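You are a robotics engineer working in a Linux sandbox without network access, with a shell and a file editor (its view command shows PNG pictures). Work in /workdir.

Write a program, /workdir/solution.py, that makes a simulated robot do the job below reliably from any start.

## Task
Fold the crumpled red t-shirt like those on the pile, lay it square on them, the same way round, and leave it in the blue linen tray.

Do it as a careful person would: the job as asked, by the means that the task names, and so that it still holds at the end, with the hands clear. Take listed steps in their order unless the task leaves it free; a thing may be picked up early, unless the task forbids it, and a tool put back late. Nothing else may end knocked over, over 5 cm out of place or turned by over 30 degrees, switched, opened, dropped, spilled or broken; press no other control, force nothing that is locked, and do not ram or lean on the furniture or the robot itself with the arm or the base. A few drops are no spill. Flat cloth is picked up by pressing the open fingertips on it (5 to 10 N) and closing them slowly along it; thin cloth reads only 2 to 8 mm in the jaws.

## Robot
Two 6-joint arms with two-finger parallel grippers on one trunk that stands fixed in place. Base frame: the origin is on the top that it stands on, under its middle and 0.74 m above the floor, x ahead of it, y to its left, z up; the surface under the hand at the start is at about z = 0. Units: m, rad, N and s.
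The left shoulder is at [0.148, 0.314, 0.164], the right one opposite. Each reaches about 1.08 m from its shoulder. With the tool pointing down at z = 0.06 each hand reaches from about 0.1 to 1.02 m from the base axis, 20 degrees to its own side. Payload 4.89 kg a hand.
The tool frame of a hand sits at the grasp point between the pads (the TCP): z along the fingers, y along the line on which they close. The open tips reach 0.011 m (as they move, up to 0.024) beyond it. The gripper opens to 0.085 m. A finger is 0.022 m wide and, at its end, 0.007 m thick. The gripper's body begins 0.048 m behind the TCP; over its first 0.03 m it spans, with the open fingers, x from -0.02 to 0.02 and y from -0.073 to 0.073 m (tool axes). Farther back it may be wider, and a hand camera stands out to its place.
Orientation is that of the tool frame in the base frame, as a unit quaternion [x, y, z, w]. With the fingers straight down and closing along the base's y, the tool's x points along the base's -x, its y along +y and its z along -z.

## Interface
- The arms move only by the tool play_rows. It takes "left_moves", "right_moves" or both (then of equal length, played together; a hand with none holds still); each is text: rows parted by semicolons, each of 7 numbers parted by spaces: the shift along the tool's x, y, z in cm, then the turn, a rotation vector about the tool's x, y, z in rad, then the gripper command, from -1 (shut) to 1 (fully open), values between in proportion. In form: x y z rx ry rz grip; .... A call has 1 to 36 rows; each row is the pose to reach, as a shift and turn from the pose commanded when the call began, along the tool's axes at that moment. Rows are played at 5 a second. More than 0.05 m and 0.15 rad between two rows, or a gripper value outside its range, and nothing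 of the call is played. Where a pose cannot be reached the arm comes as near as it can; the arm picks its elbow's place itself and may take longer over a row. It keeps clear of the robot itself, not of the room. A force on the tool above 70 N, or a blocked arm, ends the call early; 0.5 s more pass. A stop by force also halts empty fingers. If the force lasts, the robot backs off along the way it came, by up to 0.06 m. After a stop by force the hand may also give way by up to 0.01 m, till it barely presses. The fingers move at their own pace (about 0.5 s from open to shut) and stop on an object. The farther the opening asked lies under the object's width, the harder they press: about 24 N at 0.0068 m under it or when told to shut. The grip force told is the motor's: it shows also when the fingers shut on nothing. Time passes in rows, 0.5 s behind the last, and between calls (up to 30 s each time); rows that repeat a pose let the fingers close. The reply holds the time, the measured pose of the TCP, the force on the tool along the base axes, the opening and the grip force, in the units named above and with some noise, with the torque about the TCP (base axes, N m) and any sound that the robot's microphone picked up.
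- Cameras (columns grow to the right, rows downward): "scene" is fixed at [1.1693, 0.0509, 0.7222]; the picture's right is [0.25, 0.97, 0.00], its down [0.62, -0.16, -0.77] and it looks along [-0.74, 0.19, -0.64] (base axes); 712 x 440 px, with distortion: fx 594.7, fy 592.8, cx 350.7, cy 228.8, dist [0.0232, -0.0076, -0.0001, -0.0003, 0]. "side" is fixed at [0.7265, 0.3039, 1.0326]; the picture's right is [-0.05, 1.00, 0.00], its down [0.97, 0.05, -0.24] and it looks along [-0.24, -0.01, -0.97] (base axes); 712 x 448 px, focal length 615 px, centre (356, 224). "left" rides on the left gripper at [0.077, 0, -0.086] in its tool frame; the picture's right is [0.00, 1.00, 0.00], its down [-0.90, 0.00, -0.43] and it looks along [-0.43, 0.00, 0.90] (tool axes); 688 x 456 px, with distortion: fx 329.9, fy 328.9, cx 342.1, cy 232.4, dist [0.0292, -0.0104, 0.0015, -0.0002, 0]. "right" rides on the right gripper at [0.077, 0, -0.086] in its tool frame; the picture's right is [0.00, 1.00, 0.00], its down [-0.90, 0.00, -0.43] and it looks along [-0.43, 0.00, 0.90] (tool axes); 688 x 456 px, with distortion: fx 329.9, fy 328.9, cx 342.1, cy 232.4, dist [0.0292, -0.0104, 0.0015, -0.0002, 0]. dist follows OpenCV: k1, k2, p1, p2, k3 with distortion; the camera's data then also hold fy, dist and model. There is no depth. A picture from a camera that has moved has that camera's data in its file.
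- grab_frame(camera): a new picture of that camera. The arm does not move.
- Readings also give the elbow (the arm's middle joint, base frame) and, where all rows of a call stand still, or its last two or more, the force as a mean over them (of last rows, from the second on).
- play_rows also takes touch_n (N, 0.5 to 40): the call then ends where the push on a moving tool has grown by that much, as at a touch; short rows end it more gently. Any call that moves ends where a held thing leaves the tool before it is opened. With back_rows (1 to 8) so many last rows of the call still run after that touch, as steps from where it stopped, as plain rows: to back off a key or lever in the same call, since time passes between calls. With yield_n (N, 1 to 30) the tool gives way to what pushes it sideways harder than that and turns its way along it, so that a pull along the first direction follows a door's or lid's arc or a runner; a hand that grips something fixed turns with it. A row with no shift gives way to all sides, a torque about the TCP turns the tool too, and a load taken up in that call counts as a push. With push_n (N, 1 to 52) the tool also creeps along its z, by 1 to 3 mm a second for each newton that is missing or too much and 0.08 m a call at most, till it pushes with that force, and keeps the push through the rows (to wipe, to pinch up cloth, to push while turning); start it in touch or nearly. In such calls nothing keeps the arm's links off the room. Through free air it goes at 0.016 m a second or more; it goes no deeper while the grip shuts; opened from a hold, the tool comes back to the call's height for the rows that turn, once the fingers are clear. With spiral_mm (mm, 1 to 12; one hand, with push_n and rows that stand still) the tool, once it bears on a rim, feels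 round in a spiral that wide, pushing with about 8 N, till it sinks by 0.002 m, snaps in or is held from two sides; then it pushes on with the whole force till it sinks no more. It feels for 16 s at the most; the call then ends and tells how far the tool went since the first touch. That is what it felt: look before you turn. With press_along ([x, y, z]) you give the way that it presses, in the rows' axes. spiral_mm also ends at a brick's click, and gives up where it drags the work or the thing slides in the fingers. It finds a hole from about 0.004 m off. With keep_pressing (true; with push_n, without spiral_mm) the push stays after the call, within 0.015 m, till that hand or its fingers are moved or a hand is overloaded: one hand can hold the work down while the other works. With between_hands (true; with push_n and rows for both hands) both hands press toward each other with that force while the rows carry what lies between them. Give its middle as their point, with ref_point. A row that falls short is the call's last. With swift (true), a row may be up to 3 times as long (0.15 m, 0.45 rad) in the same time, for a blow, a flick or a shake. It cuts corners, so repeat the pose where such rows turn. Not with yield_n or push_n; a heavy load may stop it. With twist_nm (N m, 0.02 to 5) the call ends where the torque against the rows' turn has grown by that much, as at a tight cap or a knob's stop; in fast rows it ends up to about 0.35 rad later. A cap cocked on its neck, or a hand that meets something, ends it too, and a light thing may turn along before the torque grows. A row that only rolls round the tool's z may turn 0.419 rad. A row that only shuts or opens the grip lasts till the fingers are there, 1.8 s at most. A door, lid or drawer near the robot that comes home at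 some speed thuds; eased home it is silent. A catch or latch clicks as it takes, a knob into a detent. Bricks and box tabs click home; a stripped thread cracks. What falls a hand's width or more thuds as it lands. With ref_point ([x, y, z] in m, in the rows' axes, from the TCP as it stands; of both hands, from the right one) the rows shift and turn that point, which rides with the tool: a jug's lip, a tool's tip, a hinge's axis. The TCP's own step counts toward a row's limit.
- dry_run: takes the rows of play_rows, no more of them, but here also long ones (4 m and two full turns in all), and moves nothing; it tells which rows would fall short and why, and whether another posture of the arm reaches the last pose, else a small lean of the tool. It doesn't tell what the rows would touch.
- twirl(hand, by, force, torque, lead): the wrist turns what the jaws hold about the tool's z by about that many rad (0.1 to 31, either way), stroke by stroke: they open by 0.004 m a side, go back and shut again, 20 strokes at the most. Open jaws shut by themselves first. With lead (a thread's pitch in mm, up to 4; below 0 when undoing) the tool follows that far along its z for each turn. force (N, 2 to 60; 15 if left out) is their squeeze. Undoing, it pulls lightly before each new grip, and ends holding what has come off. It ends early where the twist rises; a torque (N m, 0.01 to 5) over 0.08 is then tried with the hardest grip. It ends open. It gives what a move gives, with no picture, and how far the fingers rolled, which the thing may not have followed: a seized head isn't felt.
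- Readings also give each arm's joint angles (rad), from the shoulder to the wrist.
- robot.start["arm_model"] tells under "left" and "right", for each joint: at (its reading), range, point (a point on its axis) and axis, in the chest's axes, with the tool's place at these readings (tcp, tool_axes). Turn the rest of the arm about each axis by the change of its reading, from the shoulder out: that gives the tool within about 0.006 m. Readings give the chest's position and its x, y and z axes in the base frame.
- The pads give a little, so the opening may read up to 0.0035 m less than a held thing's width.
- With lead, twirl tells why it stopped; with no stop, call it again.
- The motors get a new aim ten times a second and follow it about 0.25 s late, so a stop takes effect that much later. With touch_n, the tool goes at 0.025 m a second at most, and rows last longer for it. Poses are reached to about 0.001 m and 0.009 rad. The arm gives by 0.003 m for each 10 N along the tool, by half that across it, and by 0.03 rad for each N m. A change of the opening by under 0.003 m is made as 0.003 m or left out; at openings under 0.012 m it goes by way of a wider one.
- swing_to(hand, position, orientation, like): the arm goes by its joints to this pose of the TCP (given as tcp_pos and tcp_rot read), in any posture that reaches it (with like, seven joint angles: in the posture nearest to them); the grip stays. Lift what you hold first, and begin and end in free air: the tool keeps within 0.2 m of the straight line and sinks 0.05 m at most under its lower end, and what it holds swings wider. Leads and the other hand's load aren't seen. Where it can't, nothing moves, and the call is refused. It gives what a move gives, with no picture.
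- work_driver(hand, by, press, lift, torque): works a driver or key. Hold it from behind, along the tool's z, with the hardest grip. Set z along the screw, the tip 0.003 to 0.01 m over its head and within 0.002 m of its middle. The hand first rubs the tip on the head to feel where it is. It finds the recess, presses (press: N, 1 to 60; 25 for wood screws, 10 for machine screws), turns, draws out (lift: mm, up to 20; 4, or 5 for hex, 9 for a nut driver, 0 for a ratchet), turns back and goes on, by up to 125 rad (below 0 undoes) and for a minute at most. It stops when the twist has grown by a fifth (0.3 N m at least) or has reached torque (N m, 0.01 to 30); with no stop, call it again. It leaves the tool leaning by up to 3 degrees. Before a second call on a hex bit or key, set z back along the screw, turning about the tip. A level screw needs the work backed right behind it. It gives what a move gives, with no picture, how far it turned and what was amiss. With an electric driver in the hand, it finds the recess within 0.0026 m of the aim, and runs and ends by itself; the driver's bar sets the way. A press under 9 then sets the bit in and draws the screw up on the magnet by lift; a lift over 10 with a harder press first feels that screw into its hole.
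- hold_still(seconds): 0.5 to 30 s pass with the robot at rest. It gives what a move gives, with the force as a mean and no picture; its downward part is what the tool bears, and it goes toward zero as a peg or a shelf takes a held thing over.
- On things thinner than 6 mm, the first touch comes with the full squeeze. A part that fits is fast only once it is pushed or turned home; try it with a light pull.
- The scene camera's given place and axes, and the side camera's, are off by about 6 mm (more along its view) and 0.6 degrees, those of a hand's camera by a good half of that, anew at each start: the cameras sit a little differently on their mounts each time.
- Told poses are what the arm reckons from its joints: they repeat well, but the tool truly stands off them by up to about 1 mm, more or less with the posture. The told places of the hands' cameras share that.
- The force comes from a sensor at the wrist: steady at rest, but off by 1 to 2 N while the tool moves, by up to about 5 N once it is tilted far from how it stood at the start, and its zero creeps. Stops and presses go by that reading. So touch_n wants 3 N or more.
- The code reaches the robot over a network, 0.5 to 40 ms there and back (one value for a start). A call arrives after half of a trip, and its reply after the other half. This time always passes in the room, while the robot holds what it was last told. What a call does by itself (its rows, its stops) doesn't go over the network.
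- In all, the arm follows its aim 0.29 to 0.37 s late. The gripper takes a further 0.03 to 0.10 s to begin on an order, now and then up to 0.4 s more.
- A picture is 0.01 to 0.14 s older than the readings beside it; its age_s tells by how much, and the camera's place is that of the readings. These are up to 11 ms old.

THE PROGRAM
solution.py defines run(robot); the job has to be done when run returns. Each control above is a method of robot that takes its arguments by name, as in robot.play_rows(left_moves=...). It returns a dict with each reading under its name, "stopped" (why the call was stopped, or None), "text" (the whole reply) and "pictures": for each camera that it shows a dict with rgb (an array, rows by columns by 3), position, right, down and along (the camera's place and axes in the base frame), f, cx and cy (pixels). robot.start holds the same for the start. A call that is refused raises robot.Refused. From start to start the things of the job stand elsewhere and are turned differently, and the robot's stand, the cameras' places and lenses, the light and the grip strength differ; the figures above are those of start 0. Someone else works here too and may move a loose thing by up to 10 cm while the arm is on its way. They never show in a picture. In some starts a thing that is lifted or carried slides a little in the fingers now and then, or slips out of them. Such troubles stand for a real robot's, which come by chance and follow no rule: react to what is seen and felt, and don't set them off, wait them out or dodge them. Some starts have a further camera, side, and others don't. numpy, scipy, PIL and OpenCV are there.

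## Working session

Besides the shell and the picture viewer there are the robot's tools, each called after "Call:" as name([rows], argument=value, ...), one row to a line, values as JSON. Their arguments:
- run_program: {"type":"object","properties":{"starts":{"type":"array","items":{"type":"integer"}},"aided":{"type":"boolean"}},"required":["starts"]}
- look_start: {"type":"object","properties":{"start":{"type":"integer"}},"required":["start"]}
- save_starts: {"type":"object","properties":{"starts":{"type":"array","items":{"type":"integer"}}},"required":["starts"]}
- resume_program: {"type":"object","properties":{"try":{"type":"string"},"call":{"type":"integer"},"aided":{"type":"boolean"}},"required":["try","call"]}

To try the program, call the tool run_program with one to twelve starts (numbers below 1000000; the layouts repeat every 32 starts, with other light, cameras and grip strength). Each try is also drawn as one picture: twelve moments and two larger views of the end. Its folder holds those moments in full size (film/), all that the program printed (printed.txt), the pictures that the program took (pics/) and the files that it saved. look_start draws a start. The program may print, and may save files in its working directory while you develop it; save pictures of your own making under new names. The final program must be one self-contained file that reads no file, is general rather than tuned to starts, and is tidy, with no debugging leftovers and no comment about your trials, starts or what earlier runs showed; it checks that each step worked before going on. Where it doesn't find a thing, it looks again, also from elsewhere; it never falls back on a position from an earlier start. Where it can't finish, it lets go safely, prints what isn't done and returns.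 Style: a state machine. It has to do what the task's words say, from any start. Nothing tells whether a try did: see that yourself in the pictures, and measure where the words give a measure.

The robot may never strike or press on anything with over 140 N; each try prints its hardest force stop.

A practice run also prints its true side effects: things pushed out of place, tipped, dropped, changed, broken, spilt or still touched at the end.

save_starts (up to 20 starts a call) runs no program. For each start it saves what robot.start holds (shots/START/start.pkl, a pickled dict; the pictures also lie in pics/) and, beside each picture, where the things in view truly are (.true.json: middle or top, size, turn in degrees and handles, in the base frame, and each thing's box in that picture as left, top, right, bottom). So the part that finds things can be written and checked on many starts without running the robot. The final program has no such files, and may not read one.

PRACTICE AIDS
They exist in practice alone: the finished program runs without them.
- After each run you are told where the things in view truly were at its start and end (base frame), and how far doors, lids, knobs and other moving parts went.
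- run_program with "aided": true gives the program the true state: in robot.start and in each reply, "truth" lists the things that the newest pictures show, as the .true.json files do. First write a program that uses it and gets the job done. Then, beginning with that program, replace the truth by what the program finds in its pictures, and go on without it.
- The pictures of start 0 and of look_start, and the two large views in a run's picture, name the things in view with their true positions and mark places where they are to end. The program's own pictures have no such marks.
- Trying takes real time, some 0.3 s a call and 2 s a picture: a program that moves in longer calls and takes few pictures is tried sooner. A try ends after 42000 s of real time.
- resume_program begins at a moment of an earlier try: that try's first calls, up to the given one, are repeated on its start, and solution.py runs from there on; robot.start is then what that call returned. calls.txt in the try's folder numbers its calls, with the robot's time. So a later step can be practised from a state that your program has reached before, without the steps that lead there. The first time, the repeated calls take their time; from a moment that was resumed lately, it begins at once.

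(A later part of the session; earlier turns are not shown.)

View /workdir/view/a.jpg

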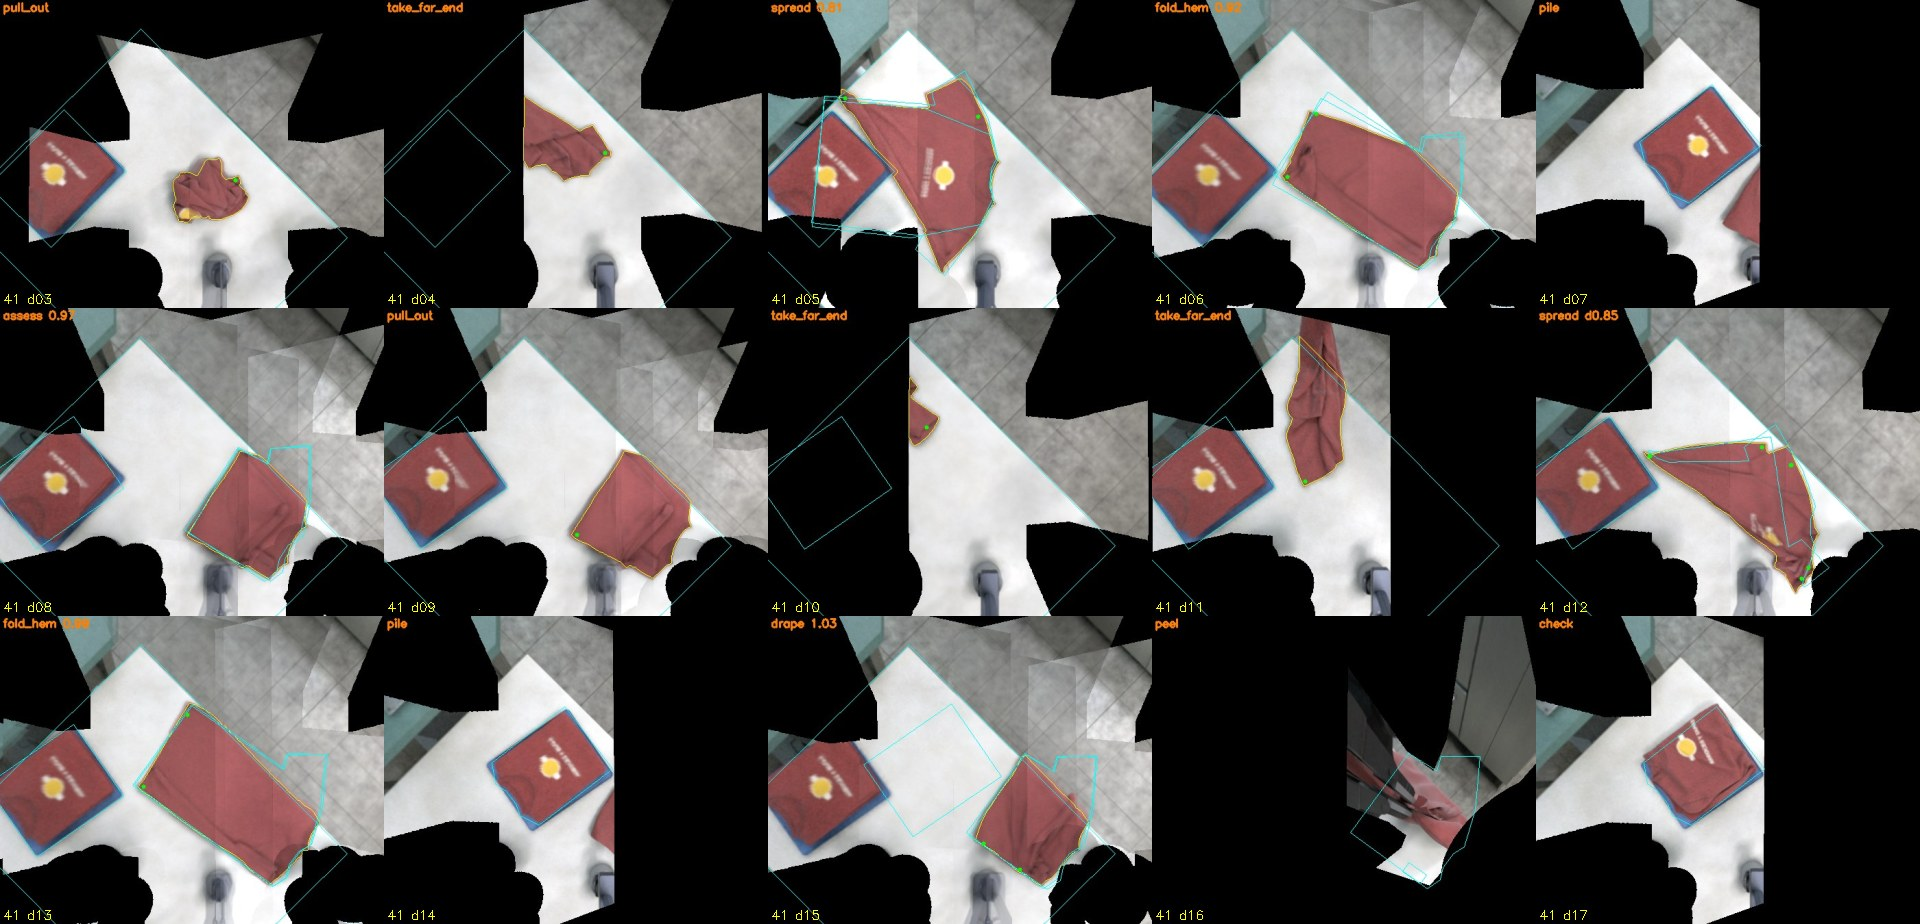

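View /workdir/view/o.jpg

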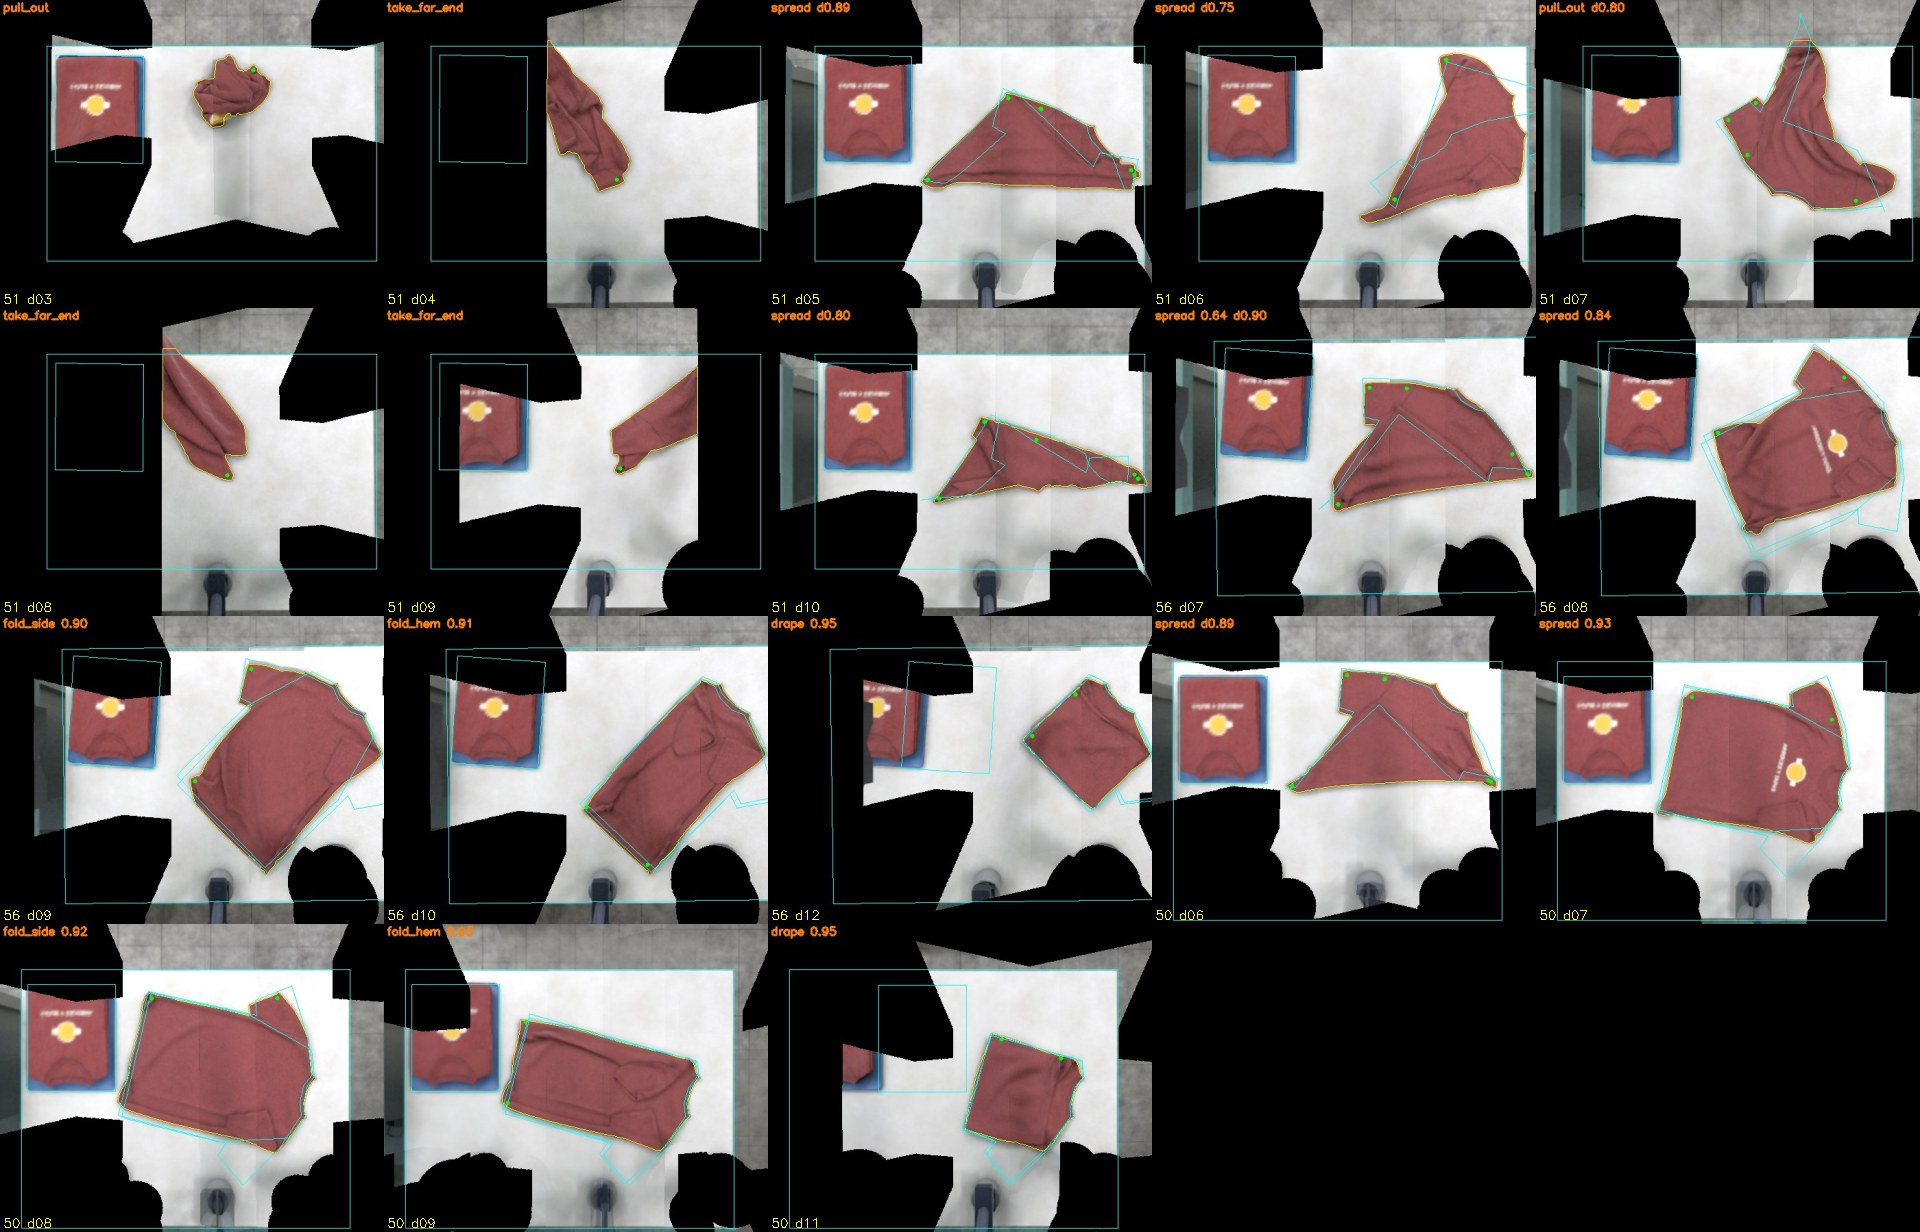

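```bash
cd /workdir; ls; wc -l src/*.py; cat build.sh real.sh
```

```text
build.sh
devsol.py
exp
final.py
pics
real.sh
runs
shots
sim
solution.py
src
src_F
src_v1
src_v2
src_v3
src_v4
src_v5
src_v6
src_v7
start0
tools
view
   475 src/a_arms.py
   400 src/b_eyes.py
   956 src/c_job.py
   124 src/dev.py
  1955 total
#!/bin/sh
cd /workdir/src; cat a_arms.py b_eyes.py c_job.py > /workdir/final.py; cat /workdir/final.py dev.py "$@" > /workdir/devsol.py
#!/bin/sh
# real.sh "DEV options" [extra src]
cd /workdir; o=$1; shift; ./build.sh "$@"; cp devsol.py solution.py; echo "DEV.update($o)" >> solution.py
```

```bash
cd /workdir; sed -n 1,520p src/c_job.py
```

```text
# ---------------------------------------------------------------- where and how to lay the shirt

DIAGONAL = 0.7
# The pairs of corners from which the shirt hangs open, with the cost of the creases that each leaves.
HOLD_COSTS = {("hem", "hem"): 0, ("hem", "shoulder"): 0, ("hem", "sleeve"): 10}
PACKET = 0.366
WAIST = SHIRT_LENGTH - PACKET
# How far a pinch draws an edge in, and how much cloth it and the crease take up together.
PINCH, GATHER = 0.021, 0.036
# The opening of the fingers on all four layers of the half folded shirt.
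FOUR_LAYERS = 0.0055
HOVER = 0.1
# The real seconds that the job may take, and the robot's seconds for folding the shirt once and for the last steps.
TIME_ALLOWED, ROUND, ENDING = 41000, 340, 110
# How often the shirt is folded at most, and how many troubles are put up with.
ROUNDS, PATIENCE = 6, 20
FAST, CARRY, SLOW = 0.55, 0.33, 0.15
HANG_PLACE = np.array([0.48, 0.0])
CAMERA = np.array([0.077, 0, -0.086 - FINGERTIP])
PLACES = Frame(*(lambda x, y, angle: (np.c_[x.ravel(), y.ravel()], angle.ravel()))(
    *np.meshgrid(np.arange(0.1, 0.85, 0.02), np.arange(-0.45, 0.55, 0.02), np.arange(-24, 24) * PI / 24)))

# The path on which one side is folded in while the shirt is drawn flat.
FOLD_BACK = [(CARRY, 0.5, 0.62), (CARRY, 0.46, 0.42), (0.38, 0.24, 0.2), (0.25, 0.035, 0.1), (SLOW, 0.1, 0.06),
             (SLOW, 0.14, 0.012)]
# The hands' zigzag over the pile: speed, distance back from the last place, distance toward the collar, and height.
ZIGZAG = [(CARRY, 0.061, 0.008, 0.51), (0.2, 0.319, 0.008, 0.298), (0.2, 0.152, 0.004, 0.18), (0.2, 0.033, 0, 0.067),
          (0.1, 0, 0, 0.018)]
# How much farther out than on the table the hands end: the one at the shoulder, and the one at the waist.
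LAST_OUTSETS = (0.028, 0.012)
# A hand scoops up all layers of a crease: how far in it grips, how much it is tilted, and how far it sweeps.
BITE, TILT, SWEEP = 0.036, 0.45, 0.027

# How a held shirt comes to lie: the hands' speed and places at each stage, the way that they draw it,
# the points that it then covers, and how far the opened fingers stroke on to unroll what they had gathered.
Layout = namedtuple("Layout", "stages way cover stroke", defaults=[0.0])
# A layout put somewhere, a name for the hold, and the places where the hands pinch.
Option = namedtuple("Option", "cost layout frame hold points", defaults=[None, None])
# The half folded shirt: the places to take it by, the middle of its length, and how far out its free side lies.
Packet = namedtuple("Packet", "grasps middle breadth")


def ramp(value, easy, limit):
    """A cost that begins at an easy value, grows steeply near a limit and has no bound a little beyond it."""
    square = np.maximum((value - easy) / (limit - easy), 0) ** 2
    return np.where(square > 1.5, np.inf, square + 2 * square * square * square)


def reach_effort(hand, point, height=0.0):
    """A rough cost of having a hand at a place."""
    own, other = (length(point - BASES[h][:2]) for h in (hand, OTHER[hand]))
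    return (ramp(np.hypot(own, max(height - 0.16, 0)), 0.85, 1.04) + ramp(own, 0.34, 0.24)
            + ramp(other, 0.33, 0.2) + ramp(length(point), 0.3, 0.14) + 5 * ramp(point[..., 0], 0.2, -0.15))


def effort(left, right, heights=(0.0, 0.0)):
    """A rough cost of having both hands at places."""
    crossed = np.abs(wrap(bearing(left - right) - bearing((left + right) / 2 + [0.3, 0]) - PI / 2))
    return sum(map(reach_effort, HANDS, (left, right), heights)) + ramp(crossed, 0.7, 2.2)


def either_way(*pairs):
    """The cost of taking both hands through pairs of places, whichever hand takes which."""
    return np.minimum(sum(effort(a, b) for a, b in pairs), sum(effort(b, a) for a, b in pairs))


def drawn_flat(ends, way, depth, cover, path=None):
    """The layout of a shirt that hangs by two points and is drawn over the table until they are at their ends.

    The path gives the hands' speed, distance short of the ends, and height.
    """
    path = path or [(CARRY, depth + 0.05, depth + 0.04), (CARRY, 0.86 * depth, 0.8 * depth),
                    (0.38, 0.42 * depth, 0.35 * depth), (0.3, 0.06, 0.035), (SLOW, 0, 0.012)]
    return Layout([(speed, lifted({hand: end - back * unit(way) for hand, end in ends.items()}, height))
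                   for speed, back, height in path], way, cover)


def turned_over(starts, ends, rise, height):
    """The stages that take two held points over to their ends in low arcs."""
    return [(SLOW if angle > 3 else 0.28,
             {hand: np.array([*(start + (ends[hand] - start) * (1 - math.cos(angle)) / 2),
                              height + rise * length(ends[hand] - start) * math.sin(angle)])
              for hand, start in starts.items()}) for angle in np.linspace(0, PI, 7)[1:]]


def rough_layouts(span):
    """The layouts of a shirt that is held by any two points."""
    depth = np.interp(span, [0.5, 0.72], [0.62, 0.47])
    cover = cover_points(np.array([[0, span / 2], [0, -span / 2], [-depth, -0.17], [-depth, 0.17]]))
    return [drawn_flat({"left": np.array([0, y]), "right": np.array([0, -y])}, 0.0, depth, cover)
            for y in (span / 2, -span / 2)]


def hold_of(corners):
    """The kinds of two corners, if the shirt hangs open from them."""
    kinds, sides = zip(*sorted(corners))
    return kinds if kinds in HOLD_COSTS and (sides[0] == sides[1]) == (kinds[0] != kinds[1]) else None


def flat_layout(corners):
    """The layout of a shirt that is held by its hem or by one side."""
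    ends = dict(zip(HANDS, map(grasp_place, corners)))
    way = bearing(ends["left"] - ends["right"]) + PI / 2
    way += PI * ((COVER.mean(0) - ends["left"]) @ unit(way) > 0)
    cover = COVER[(COVER - ends["left"]) @ unit(way) < 0.04]
    return drawn_flat(ends, way, ((ends["left"] - OUTLINE) @ unit(way)).max() - 0.015, cover)


def creased_layout(corners):
    """The layout of a shirt that is held by one side, which is folded in as it comes down."""
    side = corners[0][1]
    ends = dict(zip(HANDS, map(grasp_place, corners)))
    cover = cover_points(folded_outline(side, 0))
    return drawn_flat(ends, side * PI / 2, None, cover, FOLD_BACK)._replace(stroke=-0.03)


def spanned(layout, span):
    """The layout with the hands a given distance apart."""
    stages = [(speed, spaced((ends["left"] + ends["right"])[:2] / 2, bearing(ends["left"] - ends["right"]), span,
                             ends["left"][2])) for speed, ends in layout.stages]
    return layout._replace(stages=stages)


def folded_places(places, side):
    """Where places on one side go when it is folded in."""
    return np.c_[places[:, 0], side * np.minimum(2 * SIDE_FOLD + GATHER - side * places[:, 1], SIDE_FOLD - 0.038)]


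def hem_places(side):
    """Where the hem is pinched once one side is folded in."""
    return np.array([[INSET, side * (SIDE_FOLD - INSET)], [INSET, -side * 0.2]])


def raised_places(places):
    """Where places on the hem go when it is brought up over the waist, and a little farther if they fall short."""
    along = 2 * WAIST - GATHER - places[:, 0]
    return np.c_[along + np.clip(0.53 - along, 0, 0.02) + [0, 0.01], places[:, 1] + 0.004 * np.sign(places[0, 1])]


def usual_packet(side):
    """The half folded shirt as it should be, held on its folded side at the shoulder and at the waist."""
    grasps = np.array([[0.56, side * (SIDE_FOLD - BITE)], [WAIST + 0.042, side * (SIDE_FOLD - BITE)]])
    return Packet(grasps, WAIST + PACKET / 2, HALF_OUTLINE[0, 1])


def pile_layout(hands, side, packet):
    """The layout, in the pile's frame, of the half folded shirt that is held at two places on its crease."""
    ends = np.c_[packet.middle - packet.grasps[:, 0] + [-0.005, 0.002], side * packet.grasps[:, 1] + LAST_OUTSETS]
    lack = np.clip(HALF_OUTLINE[0, 1] - packet.breadth, -0.03, 0.015) / 2
    stages = [(speed, {hand: np.array([x - up, side * (y - back - lack * min(height / 0.3, 1)), PILE_TOP + height])
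                       for hand, (x, y) in zip(hands, ends)}) for speed, back, up, height in ZIGZAG]
    return Layout(stages, side * PI / 2, PILE_OUTLINE)


def stage_effort(points, frames):
    return effort(*(frames.world(points[hand]) for hand in HANDS), [points[hand][2] for hand in HANDS])


def placements(layout, room, goal):
    """Options of frames in which the shirt could be laid out, the best first."""
    def kept(frames, cost):
        return Frame(frames.origin[cost < np.inf], frames.angle[cost < np.inf]), cost[cost < np.inf]

    way, across = unit(layout.way), unit(layout.way + PI / 2)
    farthest, *_, last = sorted((points for _, points in layout.stages), key=lambda points: points["left"][:2] @ way)
    frames = PLACES.moved(-layout.cover.mean(0))
    frames, cost = kept(frames, stage_effort(last, frames))
    for end in last.values():
        cost += ramp(room.free(frames.world(end)), 0.06, 0.02)
        cost += ramp(room.off_tray(frames.world(end[:2] - 0.1 * way)), 0.06, 0.02)
    frames, cost = kept(frames, cost + stage_effort(farthest, frames))
    spread = (layout.cover - farthest["left"][:2]) @ across
    curtain = frames.world(farthest["left"][:2] + np.linspace(spread.min(), spread.max(), 9)[:, None, None] * across)
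    cost += 3 * ramp(off_robot(curtain).min(0), 0.16, 0.06) + ramp(room.off_counter(curtain).min(0), 0.15, 0.05)
    frames, cost = kept(frames, cost)
    points = frames.world(layout.cover[:, None])
    off = (room.on_table(points) < 0).mean(0)
    cost += 3 * ramp(off, 0, 0.3) + 25 * off
    cost += 3 * ramp(room.off_tray(points).min(0), 0.04, -0.03) + 3 * ramp(off_robot(points).min(0), 0.05, 0.01)
    frames, cost = kept(frames, cost)
    cost += goal(frames)
    return [Option(cost[k], layout, Frame(frames.origin[k], frames.angle[k]))
            for k in np.argsort(cost)[:36:3] if cost[k] < np.inf]


def trail_lines(hand, room):
    """Frames along whose x a hand could trail the shirt, whose far end comes to lie a little past their origin."""
    start, end = PLACES.world([-0.08, 0]), PLACES.world([0.7, 0])
    cost = reach_effort(hand, start, 0.82) + 2 * ramp(room.on_table(start), 0.12, -0.03) + ramp(-end[:, 0], -0.35, -0.15)
    cost += 3 * ramp(room.on_table(end), 0.06, -0.12) + 4 * ramp(room.off_tray(PLACES.world([0.47, 0])), 0.2, 0.04)
    for x in (0.02, 0.3):
        cost += effort(**{hand: end, OTHER[hand]: PLACES.world([x, 0])}) ** 2 / 2
    for x in (-0.02, 0.14, 0.3):
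        cost += 2 * ramp(room.free(PLACES.world([x, 0])), 0.15, 0.04)
    for x in (0.4, 0.55, 0.7):
        cost += ramp(off_robot(PLACES.world([x, 0])), 0.22, 0.1)
    return [Frame(PLACES.origin[k], PLACES.angle[k]) for k in np.argsort(cost)[:30:2] if cost[k] < np.inf]


def pair_step(speed, left, right, grip=SHUT, tilt=None, rests=False, pause=0.0):
    """A step of both hands, which head along the line between them; a tilt points their fingers off it that way."""
    yaw = wrap(bearing(np.subtract(left, right)), PI / 2)
    leans = ANY_LEAN if tilt is None else BOTH_TIPS_DOWN + [0, np.dot(tilt, unit(yaw + PI / 2))]
    return Step(speed, {hand: Aim(point, yaw, grip, leans, rests) for hand, point in zip(HANDS, (left, right))}, pause)


def lifted(points, height):
    return {hand: np.array([*point[:2], height]) for hand, point in points.items()}


def shifted(points, across, rise=0.0):
    return {hand: point + [*across, rise] for hand, point in points.items()}


def descent(points, grip=AJAR, tilt=(0, 0)):
    """Steps that bring the open fingers of both hands down on two places."""
    return [pair_step(speed, **shifted(points, (0, 0), rise), grip=grip, tilt=tilt, rests=True)
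            for speed, rise in [(FAST, HOVER), (0.25, 0.025), (0.08, 0)]]


def square_on(steps):
    return [step._replace(aims={hand: aim._replace(square=True) for hand, aim in step.aims.items()}) for step in steps]


def spaced(middle, angle, span, height):
    return lifted({"left": middle + unit(angle) * span / 2, "right": middle - unit(angle) * span / 2}, height)


def carry_steps(points, middle, target, clearance):
    """Steps that lift two held points above the middle of the cloth and swing them round to above a target."""
    (start, line), (end, final) = (((p["left"] + p["right"])[:2] / 2, (p["left"] - p["right"])[:2])
                                   for p in (points, target))
    first, last = wrap(bearing(line), PI / 2), wrap(bearing(final), PI / 2)
    route = [(start + 0.4 * (middle - start), first, 0.3)]
    route += [(middle + share * (end - middle), first + share * (last - first), 1) for share in np.linspace(0, 1, 4)]
    steps = []
    for centre, angle, rise in route:
        ends = spaced(centre, angle, length(line) + rise * (length(final) - length(line)), 0)
        for hand in HANDS:
            ends[hand][2] = (1 - rise) * points[hand][2] + rise * (target[hand][2] + clearance)
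        steps.append(pair_step(CARRY, **ends))
    return steps


def placed_stages(layout, frame):
    return [(speed, {hand: np.array([*frame.world(p), p[2]]) for hand, p in ends.items()}) for speed, ends in layout.stages]


def lay_legs(option):
    """Legs that let the held shirt down and let go of it."""
    stages, stroke = placed_stages(option.layout, option.frame), option.layout.stroke
    onward = stroke * unit(option.frame.angle + option.layout.way)
    release = [(SLOW, 0, 0, NARROW, 0.4), (SLOW, 0.15, 0.005, NARROW, 0), (0.1, 1, 0.005, NARROW, 0)]
    release = (release if stroke else [(SLOW, 0, 0, AJAR, 0.35)]) + [(CARRY, 1, 0.11, AJAR, 0)]
    return [[pair_step(speed, **ends) for speed, ends in stages],
            [pair_step(speed, **shifted(stages[-1][1], share * onward, rise), grip=grip, pause=pause)
             for speed, share, rise, grip, pause in release]]


def hanging_legs(points, middle, option, slack=0.0):
    """Legs that hang the shirt from two held points above where it is to be let down, do so, and let go of it.

    The hands get no farther apart on the way there than they are at first.
    """
    ends = placed_stages(option.layout, option.frame)[0][1]
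    line = ends["left"] - ends["right"]
    span = min(length(line) - slack, length(points["left"] - points["right"]) + 0.01)
    target = spaced((ends["left"] + ends["right"])[:2] / 2, bearing(line), span, ends["left"][2])
    carry = carry_steps(points, middle, target, 0.03) + [pair_step(0.07, **target)] * (not slack)
    return [carry, *lay_legs(option)]


def drape_legs(points, inward, layout, pile, last_tilt):
    """Legs that scoop up a crease at two points, peel it off the table, carry it to the pile, drape it and let go."""
    stages = placed_stages(layout, pile)
    back, peeled = -unit(pile.angle + layout.way), shifted(points, 0.1 * inward, 0.17)
    peel = [pair_step(SLOW, **shifted(points, 0.005 * inward, 0.04), tilt=TILT * inward),
            pair_step(0.25, **peeled, tilt=TILT * inward)]
    carry = carry_steps(peeled, (peeled["left"] + peeled["right"])[:2] / 2 + 0.1 * inward, stages[0][1], 0.04)
    down = [pair_step(speed, **ends, tilt=last_tilt * back if k > 2 else None) for k, (speed, ends) in enumerate(stages)]
    let_go = [pair_step(speed, **shifted(stages[-1][1], -away * back, rise), grip=NARROW, tilt=tilt, pause=pause)
              for speed, away, rise, tilt, pause in [(SLOW, 0, 0.004, last_tilt * back, 0.4),
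                                                     (0.08, 0.03, 0.025, last_tilt * back, 0), (CARRY, 0.02, 0.11, None, 0)]]
    scoop = descent(shifted(points, -SWEEP * inward, -0.001), WIDE, TILT * inward)
    return [square_on(scoop), square_on(peel),
            carry + [down[0]._replace(speed=0.12, pause=0.6)], down[1:], let_go]


def push_ways(tray, shift, gap):
    """Ways to set the open fingertips beside the tray and push it through its middle, at a slight slant at most.

    On its left the hand leans over the tray, as the counter overhangs there. Also returns the shift that results.
    """
    axis = np.abs(shift).argmax()
    way, end = np.eye(2)[axis] * np.sign(shift), abs(shift[axis])
    shift = np.where(way, shift, shift.clip(-end / 4, end / 4))
    lean, slant, aside = (0.42, 0.24, 0.02) if way[1] < 0 else (-0.12, -0.1, 0)
    side = Frame(tray.world([aside, 0] - shift / end * (TRAY_HALF[axis] + 0.0115)), tray.angle + bearing(way))
    drift = (shift / end - way) @ unit(bearing(way) + PI / 2)

    def at(turn, speed, ahead, height, pause=0.0):
        aim = Aim([*side.world([ahead + slant * height, drift * ahead]), height], side.angle + turn, WIDE,
                  np.array([[-lean * math.cos(turn), 0]]), True)
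        return Step(speed, {"left": aim}, pause)

    legs = [[(FAST, -0.008, 0.19), (0.25, -gap, 0.05)], [(0.1, -gap, 0.002)],
            [(0.1, end, 0.002, 0.25), (0.1, end - 0.02, 0.006), (0.3, end - 0.03, 0.19)]]
    return [[[at(turn, *step) for step in leg] for leg in legs] for turn in (0, PI)], shift


def camera_aim(place, target, yaw):
    """The aim that puts a hand's camera at a place, with a target in the part of its picture that is clear."""
    offset = Frame(place[:2], yaw).local(target)
    lean = math.atan2(length(offset), place[2]) * unit(bearing(offset)) + [-0.22, 0]
    point = place - attitude(np.array([[0, 0, 0, yaw, *lean]])).apply(CAMERA)[0]
    return Aim(point, yaw, OPEN, lean[None])


def reach_steps(hand, place, yaw, height):
    """Steps that bring one hand's open fingers down on a place, while the other hand goes to rest."""
    steps = [Step(speed, {hand: Aim([*place, height + rise], yaw, AJAR, BOTH_TIPS_DOWN, True)})
             for speed, rise in [(FAST, 0.15), (0.25, 0.027), (0.08, 0)]]
    steps[0].aims[OTHER[hand]] = rest_aim(OTHER[hand])
    return steps


def swing_steps(hand, points, yaw, pause=0.0):
    """Steps that take one holding hand through points, while the other hand goes to rest."""
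    steps = [Step(CARRY, {hand: Aim(point, yaw, SHUT)}) for point in points]
    return [Step(CARRY, {**steps[0].aims, OTHER[hand]: rest_aim(OTHER[hand])}, pause), *steps[1:]]


def rest_aim(hand):
    return Aim(BASES[hand] + [0.34, 0, 0.26], 0.0, OPEN)


# ---------------------------------------------------------------- the job

class Job:
    """The state machine: each state does one step and returns the next state."""

    def __init__(self, robot):
        self.robot, self.began = robot, time.monotonic()
        fixed = [p["position"] for name, p in robot.start["pictures"].items() if name not in HANDS]
        self.room = Room(fixed)
        self.arms = Arms(robot, self.room)
        self.home = self.pile = None
        self.cramped = False
        self.cloth = self.shirt = self.laid = self.side = self.hem = self.packet = self.carriers = None
        self.holder = self.line = self.span = self.option = self.finals = None
        self.expected = HANG_PLACE
        self.corners, self.holds, self.tried = {}, [], []
        self.trailings = self.scoops = self.drapes = self.misses = 0
        self.restart = self.survey
        self.undone = {"folded": "the shirt is not folded on the pile"}

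    def late(self, seconds):
        """Whether so many more of the robot's seconds, at the pace so far, would overrun the time allowed."""
        clock = self.arms.reply["clock"] - self.robot.start["clock"]
        return (time.monotonic() - self.began) * (1 + seconds / max(clock, 60)) > TIME_ALLOWED

    # ------------------------------------------------------------ looking

    def look(self, targets, height, keep=(), aside=(0, 0)):
        """Views from above some targets, one for each hand named; the other hand rests or keeps still."""
        for pull, drop, turn in itertools.product((0, 0.08, 0.16, 0.26), (0, 0.07), (PI / 2, 2.3, 0.5)):
            aims = {hand: rest_aim(hand) for hand in HANDS if hand not in keep}
            for hand, target in targets.items():
                outward = target - BASES[hand][:2]
                place = target + aside - unit(bearing(outward)) * pull * np.sign(length(outward) - 0.4)
                aims[hand] = camera_aim(np.array([*place, height - drop]), target, turn * np.sign(BASES[hand][1]))
            try:
                self.arms.go(Step(FAST, aims), period=2 * PI)
            except NoWay:
                continue
            return [View(self.robot.grab_frame(camera=hand)["pictures"][hand], hand, self.arms) for hand in targets]
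        raise NoWay("there is no place to look from")

    def look_around(self, centre, height=0.68, spread=0.17):
        centre = np.clip(centre, [0.3, -0.25], [0.7, 0.3])
        return self.look({"left": centre + [0, spread], "right": centre - [0, spread]}, height)

    def see_cloth(self, height=0.68, spread=0.17):
        """Looks where the shirt is expected, and again from above what shows of it if that is not all."""
        views = self.look_around(self.expected, height, spread)
        if tray_strays(views, self.room):
            self.follow_tray()
        for centre in ([0.35, 0.2], [0.6, -0.15], None):
            try:
                self.cloth = Cloth(views, self.room)
                if self.cloth.hidden < 0.0005 or centre is None:
                    break
                centre = (self.cloth.centre + centre) / 2
            except Unseen:
                if centre is None:
                    raise
            views += self.look_around(centre)
        self.expected = self.cloth.centre
        return self.cloth

    def see_far_end(self):
        """Finds the place to take the trailing shirt by, from more places along it if need be."""
        hand, line, views = OTHER[self.holder], self.line, []
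        for along in (0.2, 0.4, 0.0):
            with suppress(Unseen, NoWay):
                views += self.look({hand: line.world([along, 0])}, 0.6, keep=[self.holder])
                cloth = Cloth(views, self.room)
                tip = cloth.rim[(cloth.rim @ line.x).argmin()]
                if sample(cloth.clear, tip - 0.02 * line.x) > 0.5:
                    return cloth.grasp_near(tip, line.angle + PI, 0.01)
        raise Unseen("the shirt's far end is not in sight")

    def see_tray(self):
        """Finds the tray from above its right side, where the pile does not hide its rim."""
        for height in (0.62, 0.7, 0.55):
            views = self.look({"left": self.room.tray.origin}, height, aside=(0, -0.09))
            tray, seen = find_tray(views, self.room.tray)
            self.room.tray = Frame(tray.origin, wrap(2 * tray.angle, 2 * self.room.tray.angle) / 2)
            if seen > 0.95:
                break
        return views

    def follow_tray(self):
        """Finds the tray again; if someone else has moved it, it belongs where they put it."""
        before = self.room.tray
        views = self.see_tray()
        tray = self.room.tray
        if length(tray.origin - before.origin) > 0.025:
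            self.home, self.pile = (Frame(tray.world(before.local(frame.origin)), frame.angle + tray.angle - before.angle)
                                    for frame in (self.home, self.pile))
        return views

    # ------------------------------------------------------------ handling

    def first(self, choices, legs, **settings):
        """The first of some choices whose legs the arms can serve, with these planned."""
        for choice in choices:
            try:
                return choice, self.arms.plan(*legs(choice), **settings)[1]
            except NoWay:
                continue
        raise NoWay("the arms cannot make the move")

    def choose(self, options, legs, **settings):
        """The cheapest option whose legs the arms can serve, with these planned."""
        return self.first(sorted(options, key=lambda option: option.cost)[:16], legs, **settings)

    def easiest(self, ways, **settings):
        """The one of some ways to make a move, each given as legs of steps, that strains the arms least, planned."""
        def cost(legs):
            try:
                return self.arms.plan(*legs, **settings)[0]
            except NoWay:
                return np.inf

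        return self.arms.plan(*min(ways, key=cost), **settings)[1]

    def stretch(self, limit):
        """Moves the hands apart until the cloth between them is taut; returns their distance."""
        left, right = map(self.arms.point, HANDS)
        angle = bearing(left - right)

        def legs(aside):
            return [[pair_step(0.05, **spaced((left + right)[:2] / 2 + aside * unit(angle), angle, limit, left[2]))]]

        self.arms.follow(self.first((0, 0.025, -0.025, 0.05, -0.05), legs)[1][0], touch_n=4)
        return length(self.arms.point("left") - self.arms.point("right"))

    def lay(self, option, legs):
        """Follows legs that end with letting go of the shirt, and notes how it should lie."""
        arms = self.arms
        for leg in legs[:-1]:
            arms.follow(leg)
        self.shirt, self.expected = option.frame, option.frame.world(option.layout.cover.mean(0))
        self.laid = np.array([arms.point(hand)[:2] for hand in HANDS])
        self.holds.append(option.hold)
        arms.holding.clear()
        arms.follow(legs[-1])

    def turn_over(self, options):
        """Pinches two places of the lying shirt and turns them over by the cheapest option, which it returns."""
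        option, legs = self.choose(options, lambda option: [descent(option.points), *lay_legs(option)],
                                   twists=(0, -0.6, 0.6, PI / 2))
        self.arms.follow(legs[0])
        self.arms.pinch(HANDS, unit(option.frame.angle + option.layout.way))
        self.lay(option, legs[1:])
        return option

    def fold_options(self, shirt, places, targets, arc, cover, hold, cost=0.0):
        """Options for turning two places of the lying shirt over to their targets, with either hand at each."""
        options, way = [], bearing((targets - places).mean(0))
        for hands in (HANDS, HANDS[::-1]):
            starts, ends = dict(zip(hands, places + PINCH * unit(way))), dict(zip(hands, targets))
            total = cost + sum(effort(**{hand: shirt.world(p[hand]) for hand in HANDS}) for p in (starts, ends))
            points = lifted(dict(zip(hands, shirt.world(places))), 0.002)
            if min(self.room.free(shirt.world(places))) > 0.003:
                options.append(Option(total, Layout(turned_over(starts, ends, *arc), way, cover, 0.045), shirt, hold, points))
        return options

    def move_tray(self, target, tolerance=0.022):
        """Pushes the tray with the left hand's fingertips to a place; past the arm's foot, by way of its home."""
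        ends = self.home.local([self.room.tray.origin, target])
        if ends[:, 0].min() < -0.2 and length(ends).min() > 0.03 and length(ends[0] - ends[1]) > 0.2:
            self.move_tray(self.home.origin, 0.03)
        gaps = itertools.cycle((0.01, 0.017, 0.005))
        gap = next(gaps)
        for _ in range(5):
            views = self.see_tray()
            tray = self.room.tray
            if np.abs(tray.local(target)).max() < tolerance:
                return views
            ways, shift = push_ways(tray, tray.local(target), gap)
            approach, sink, push = self.easiest(ways, period=2 * PI, room=self.room.for_pushing())
            self.arms.follow(approach)
            if self.arms.follow(sink, touch_n=6) and self.arms.lowest("left") > 0.006:
                gap = next(gaps)
                self.arms.go(Step(SLOW, {"left": self.arms.here("left", self.arms.backward("left", 0.12))}),
                             room=self.room.for_pushing())
```

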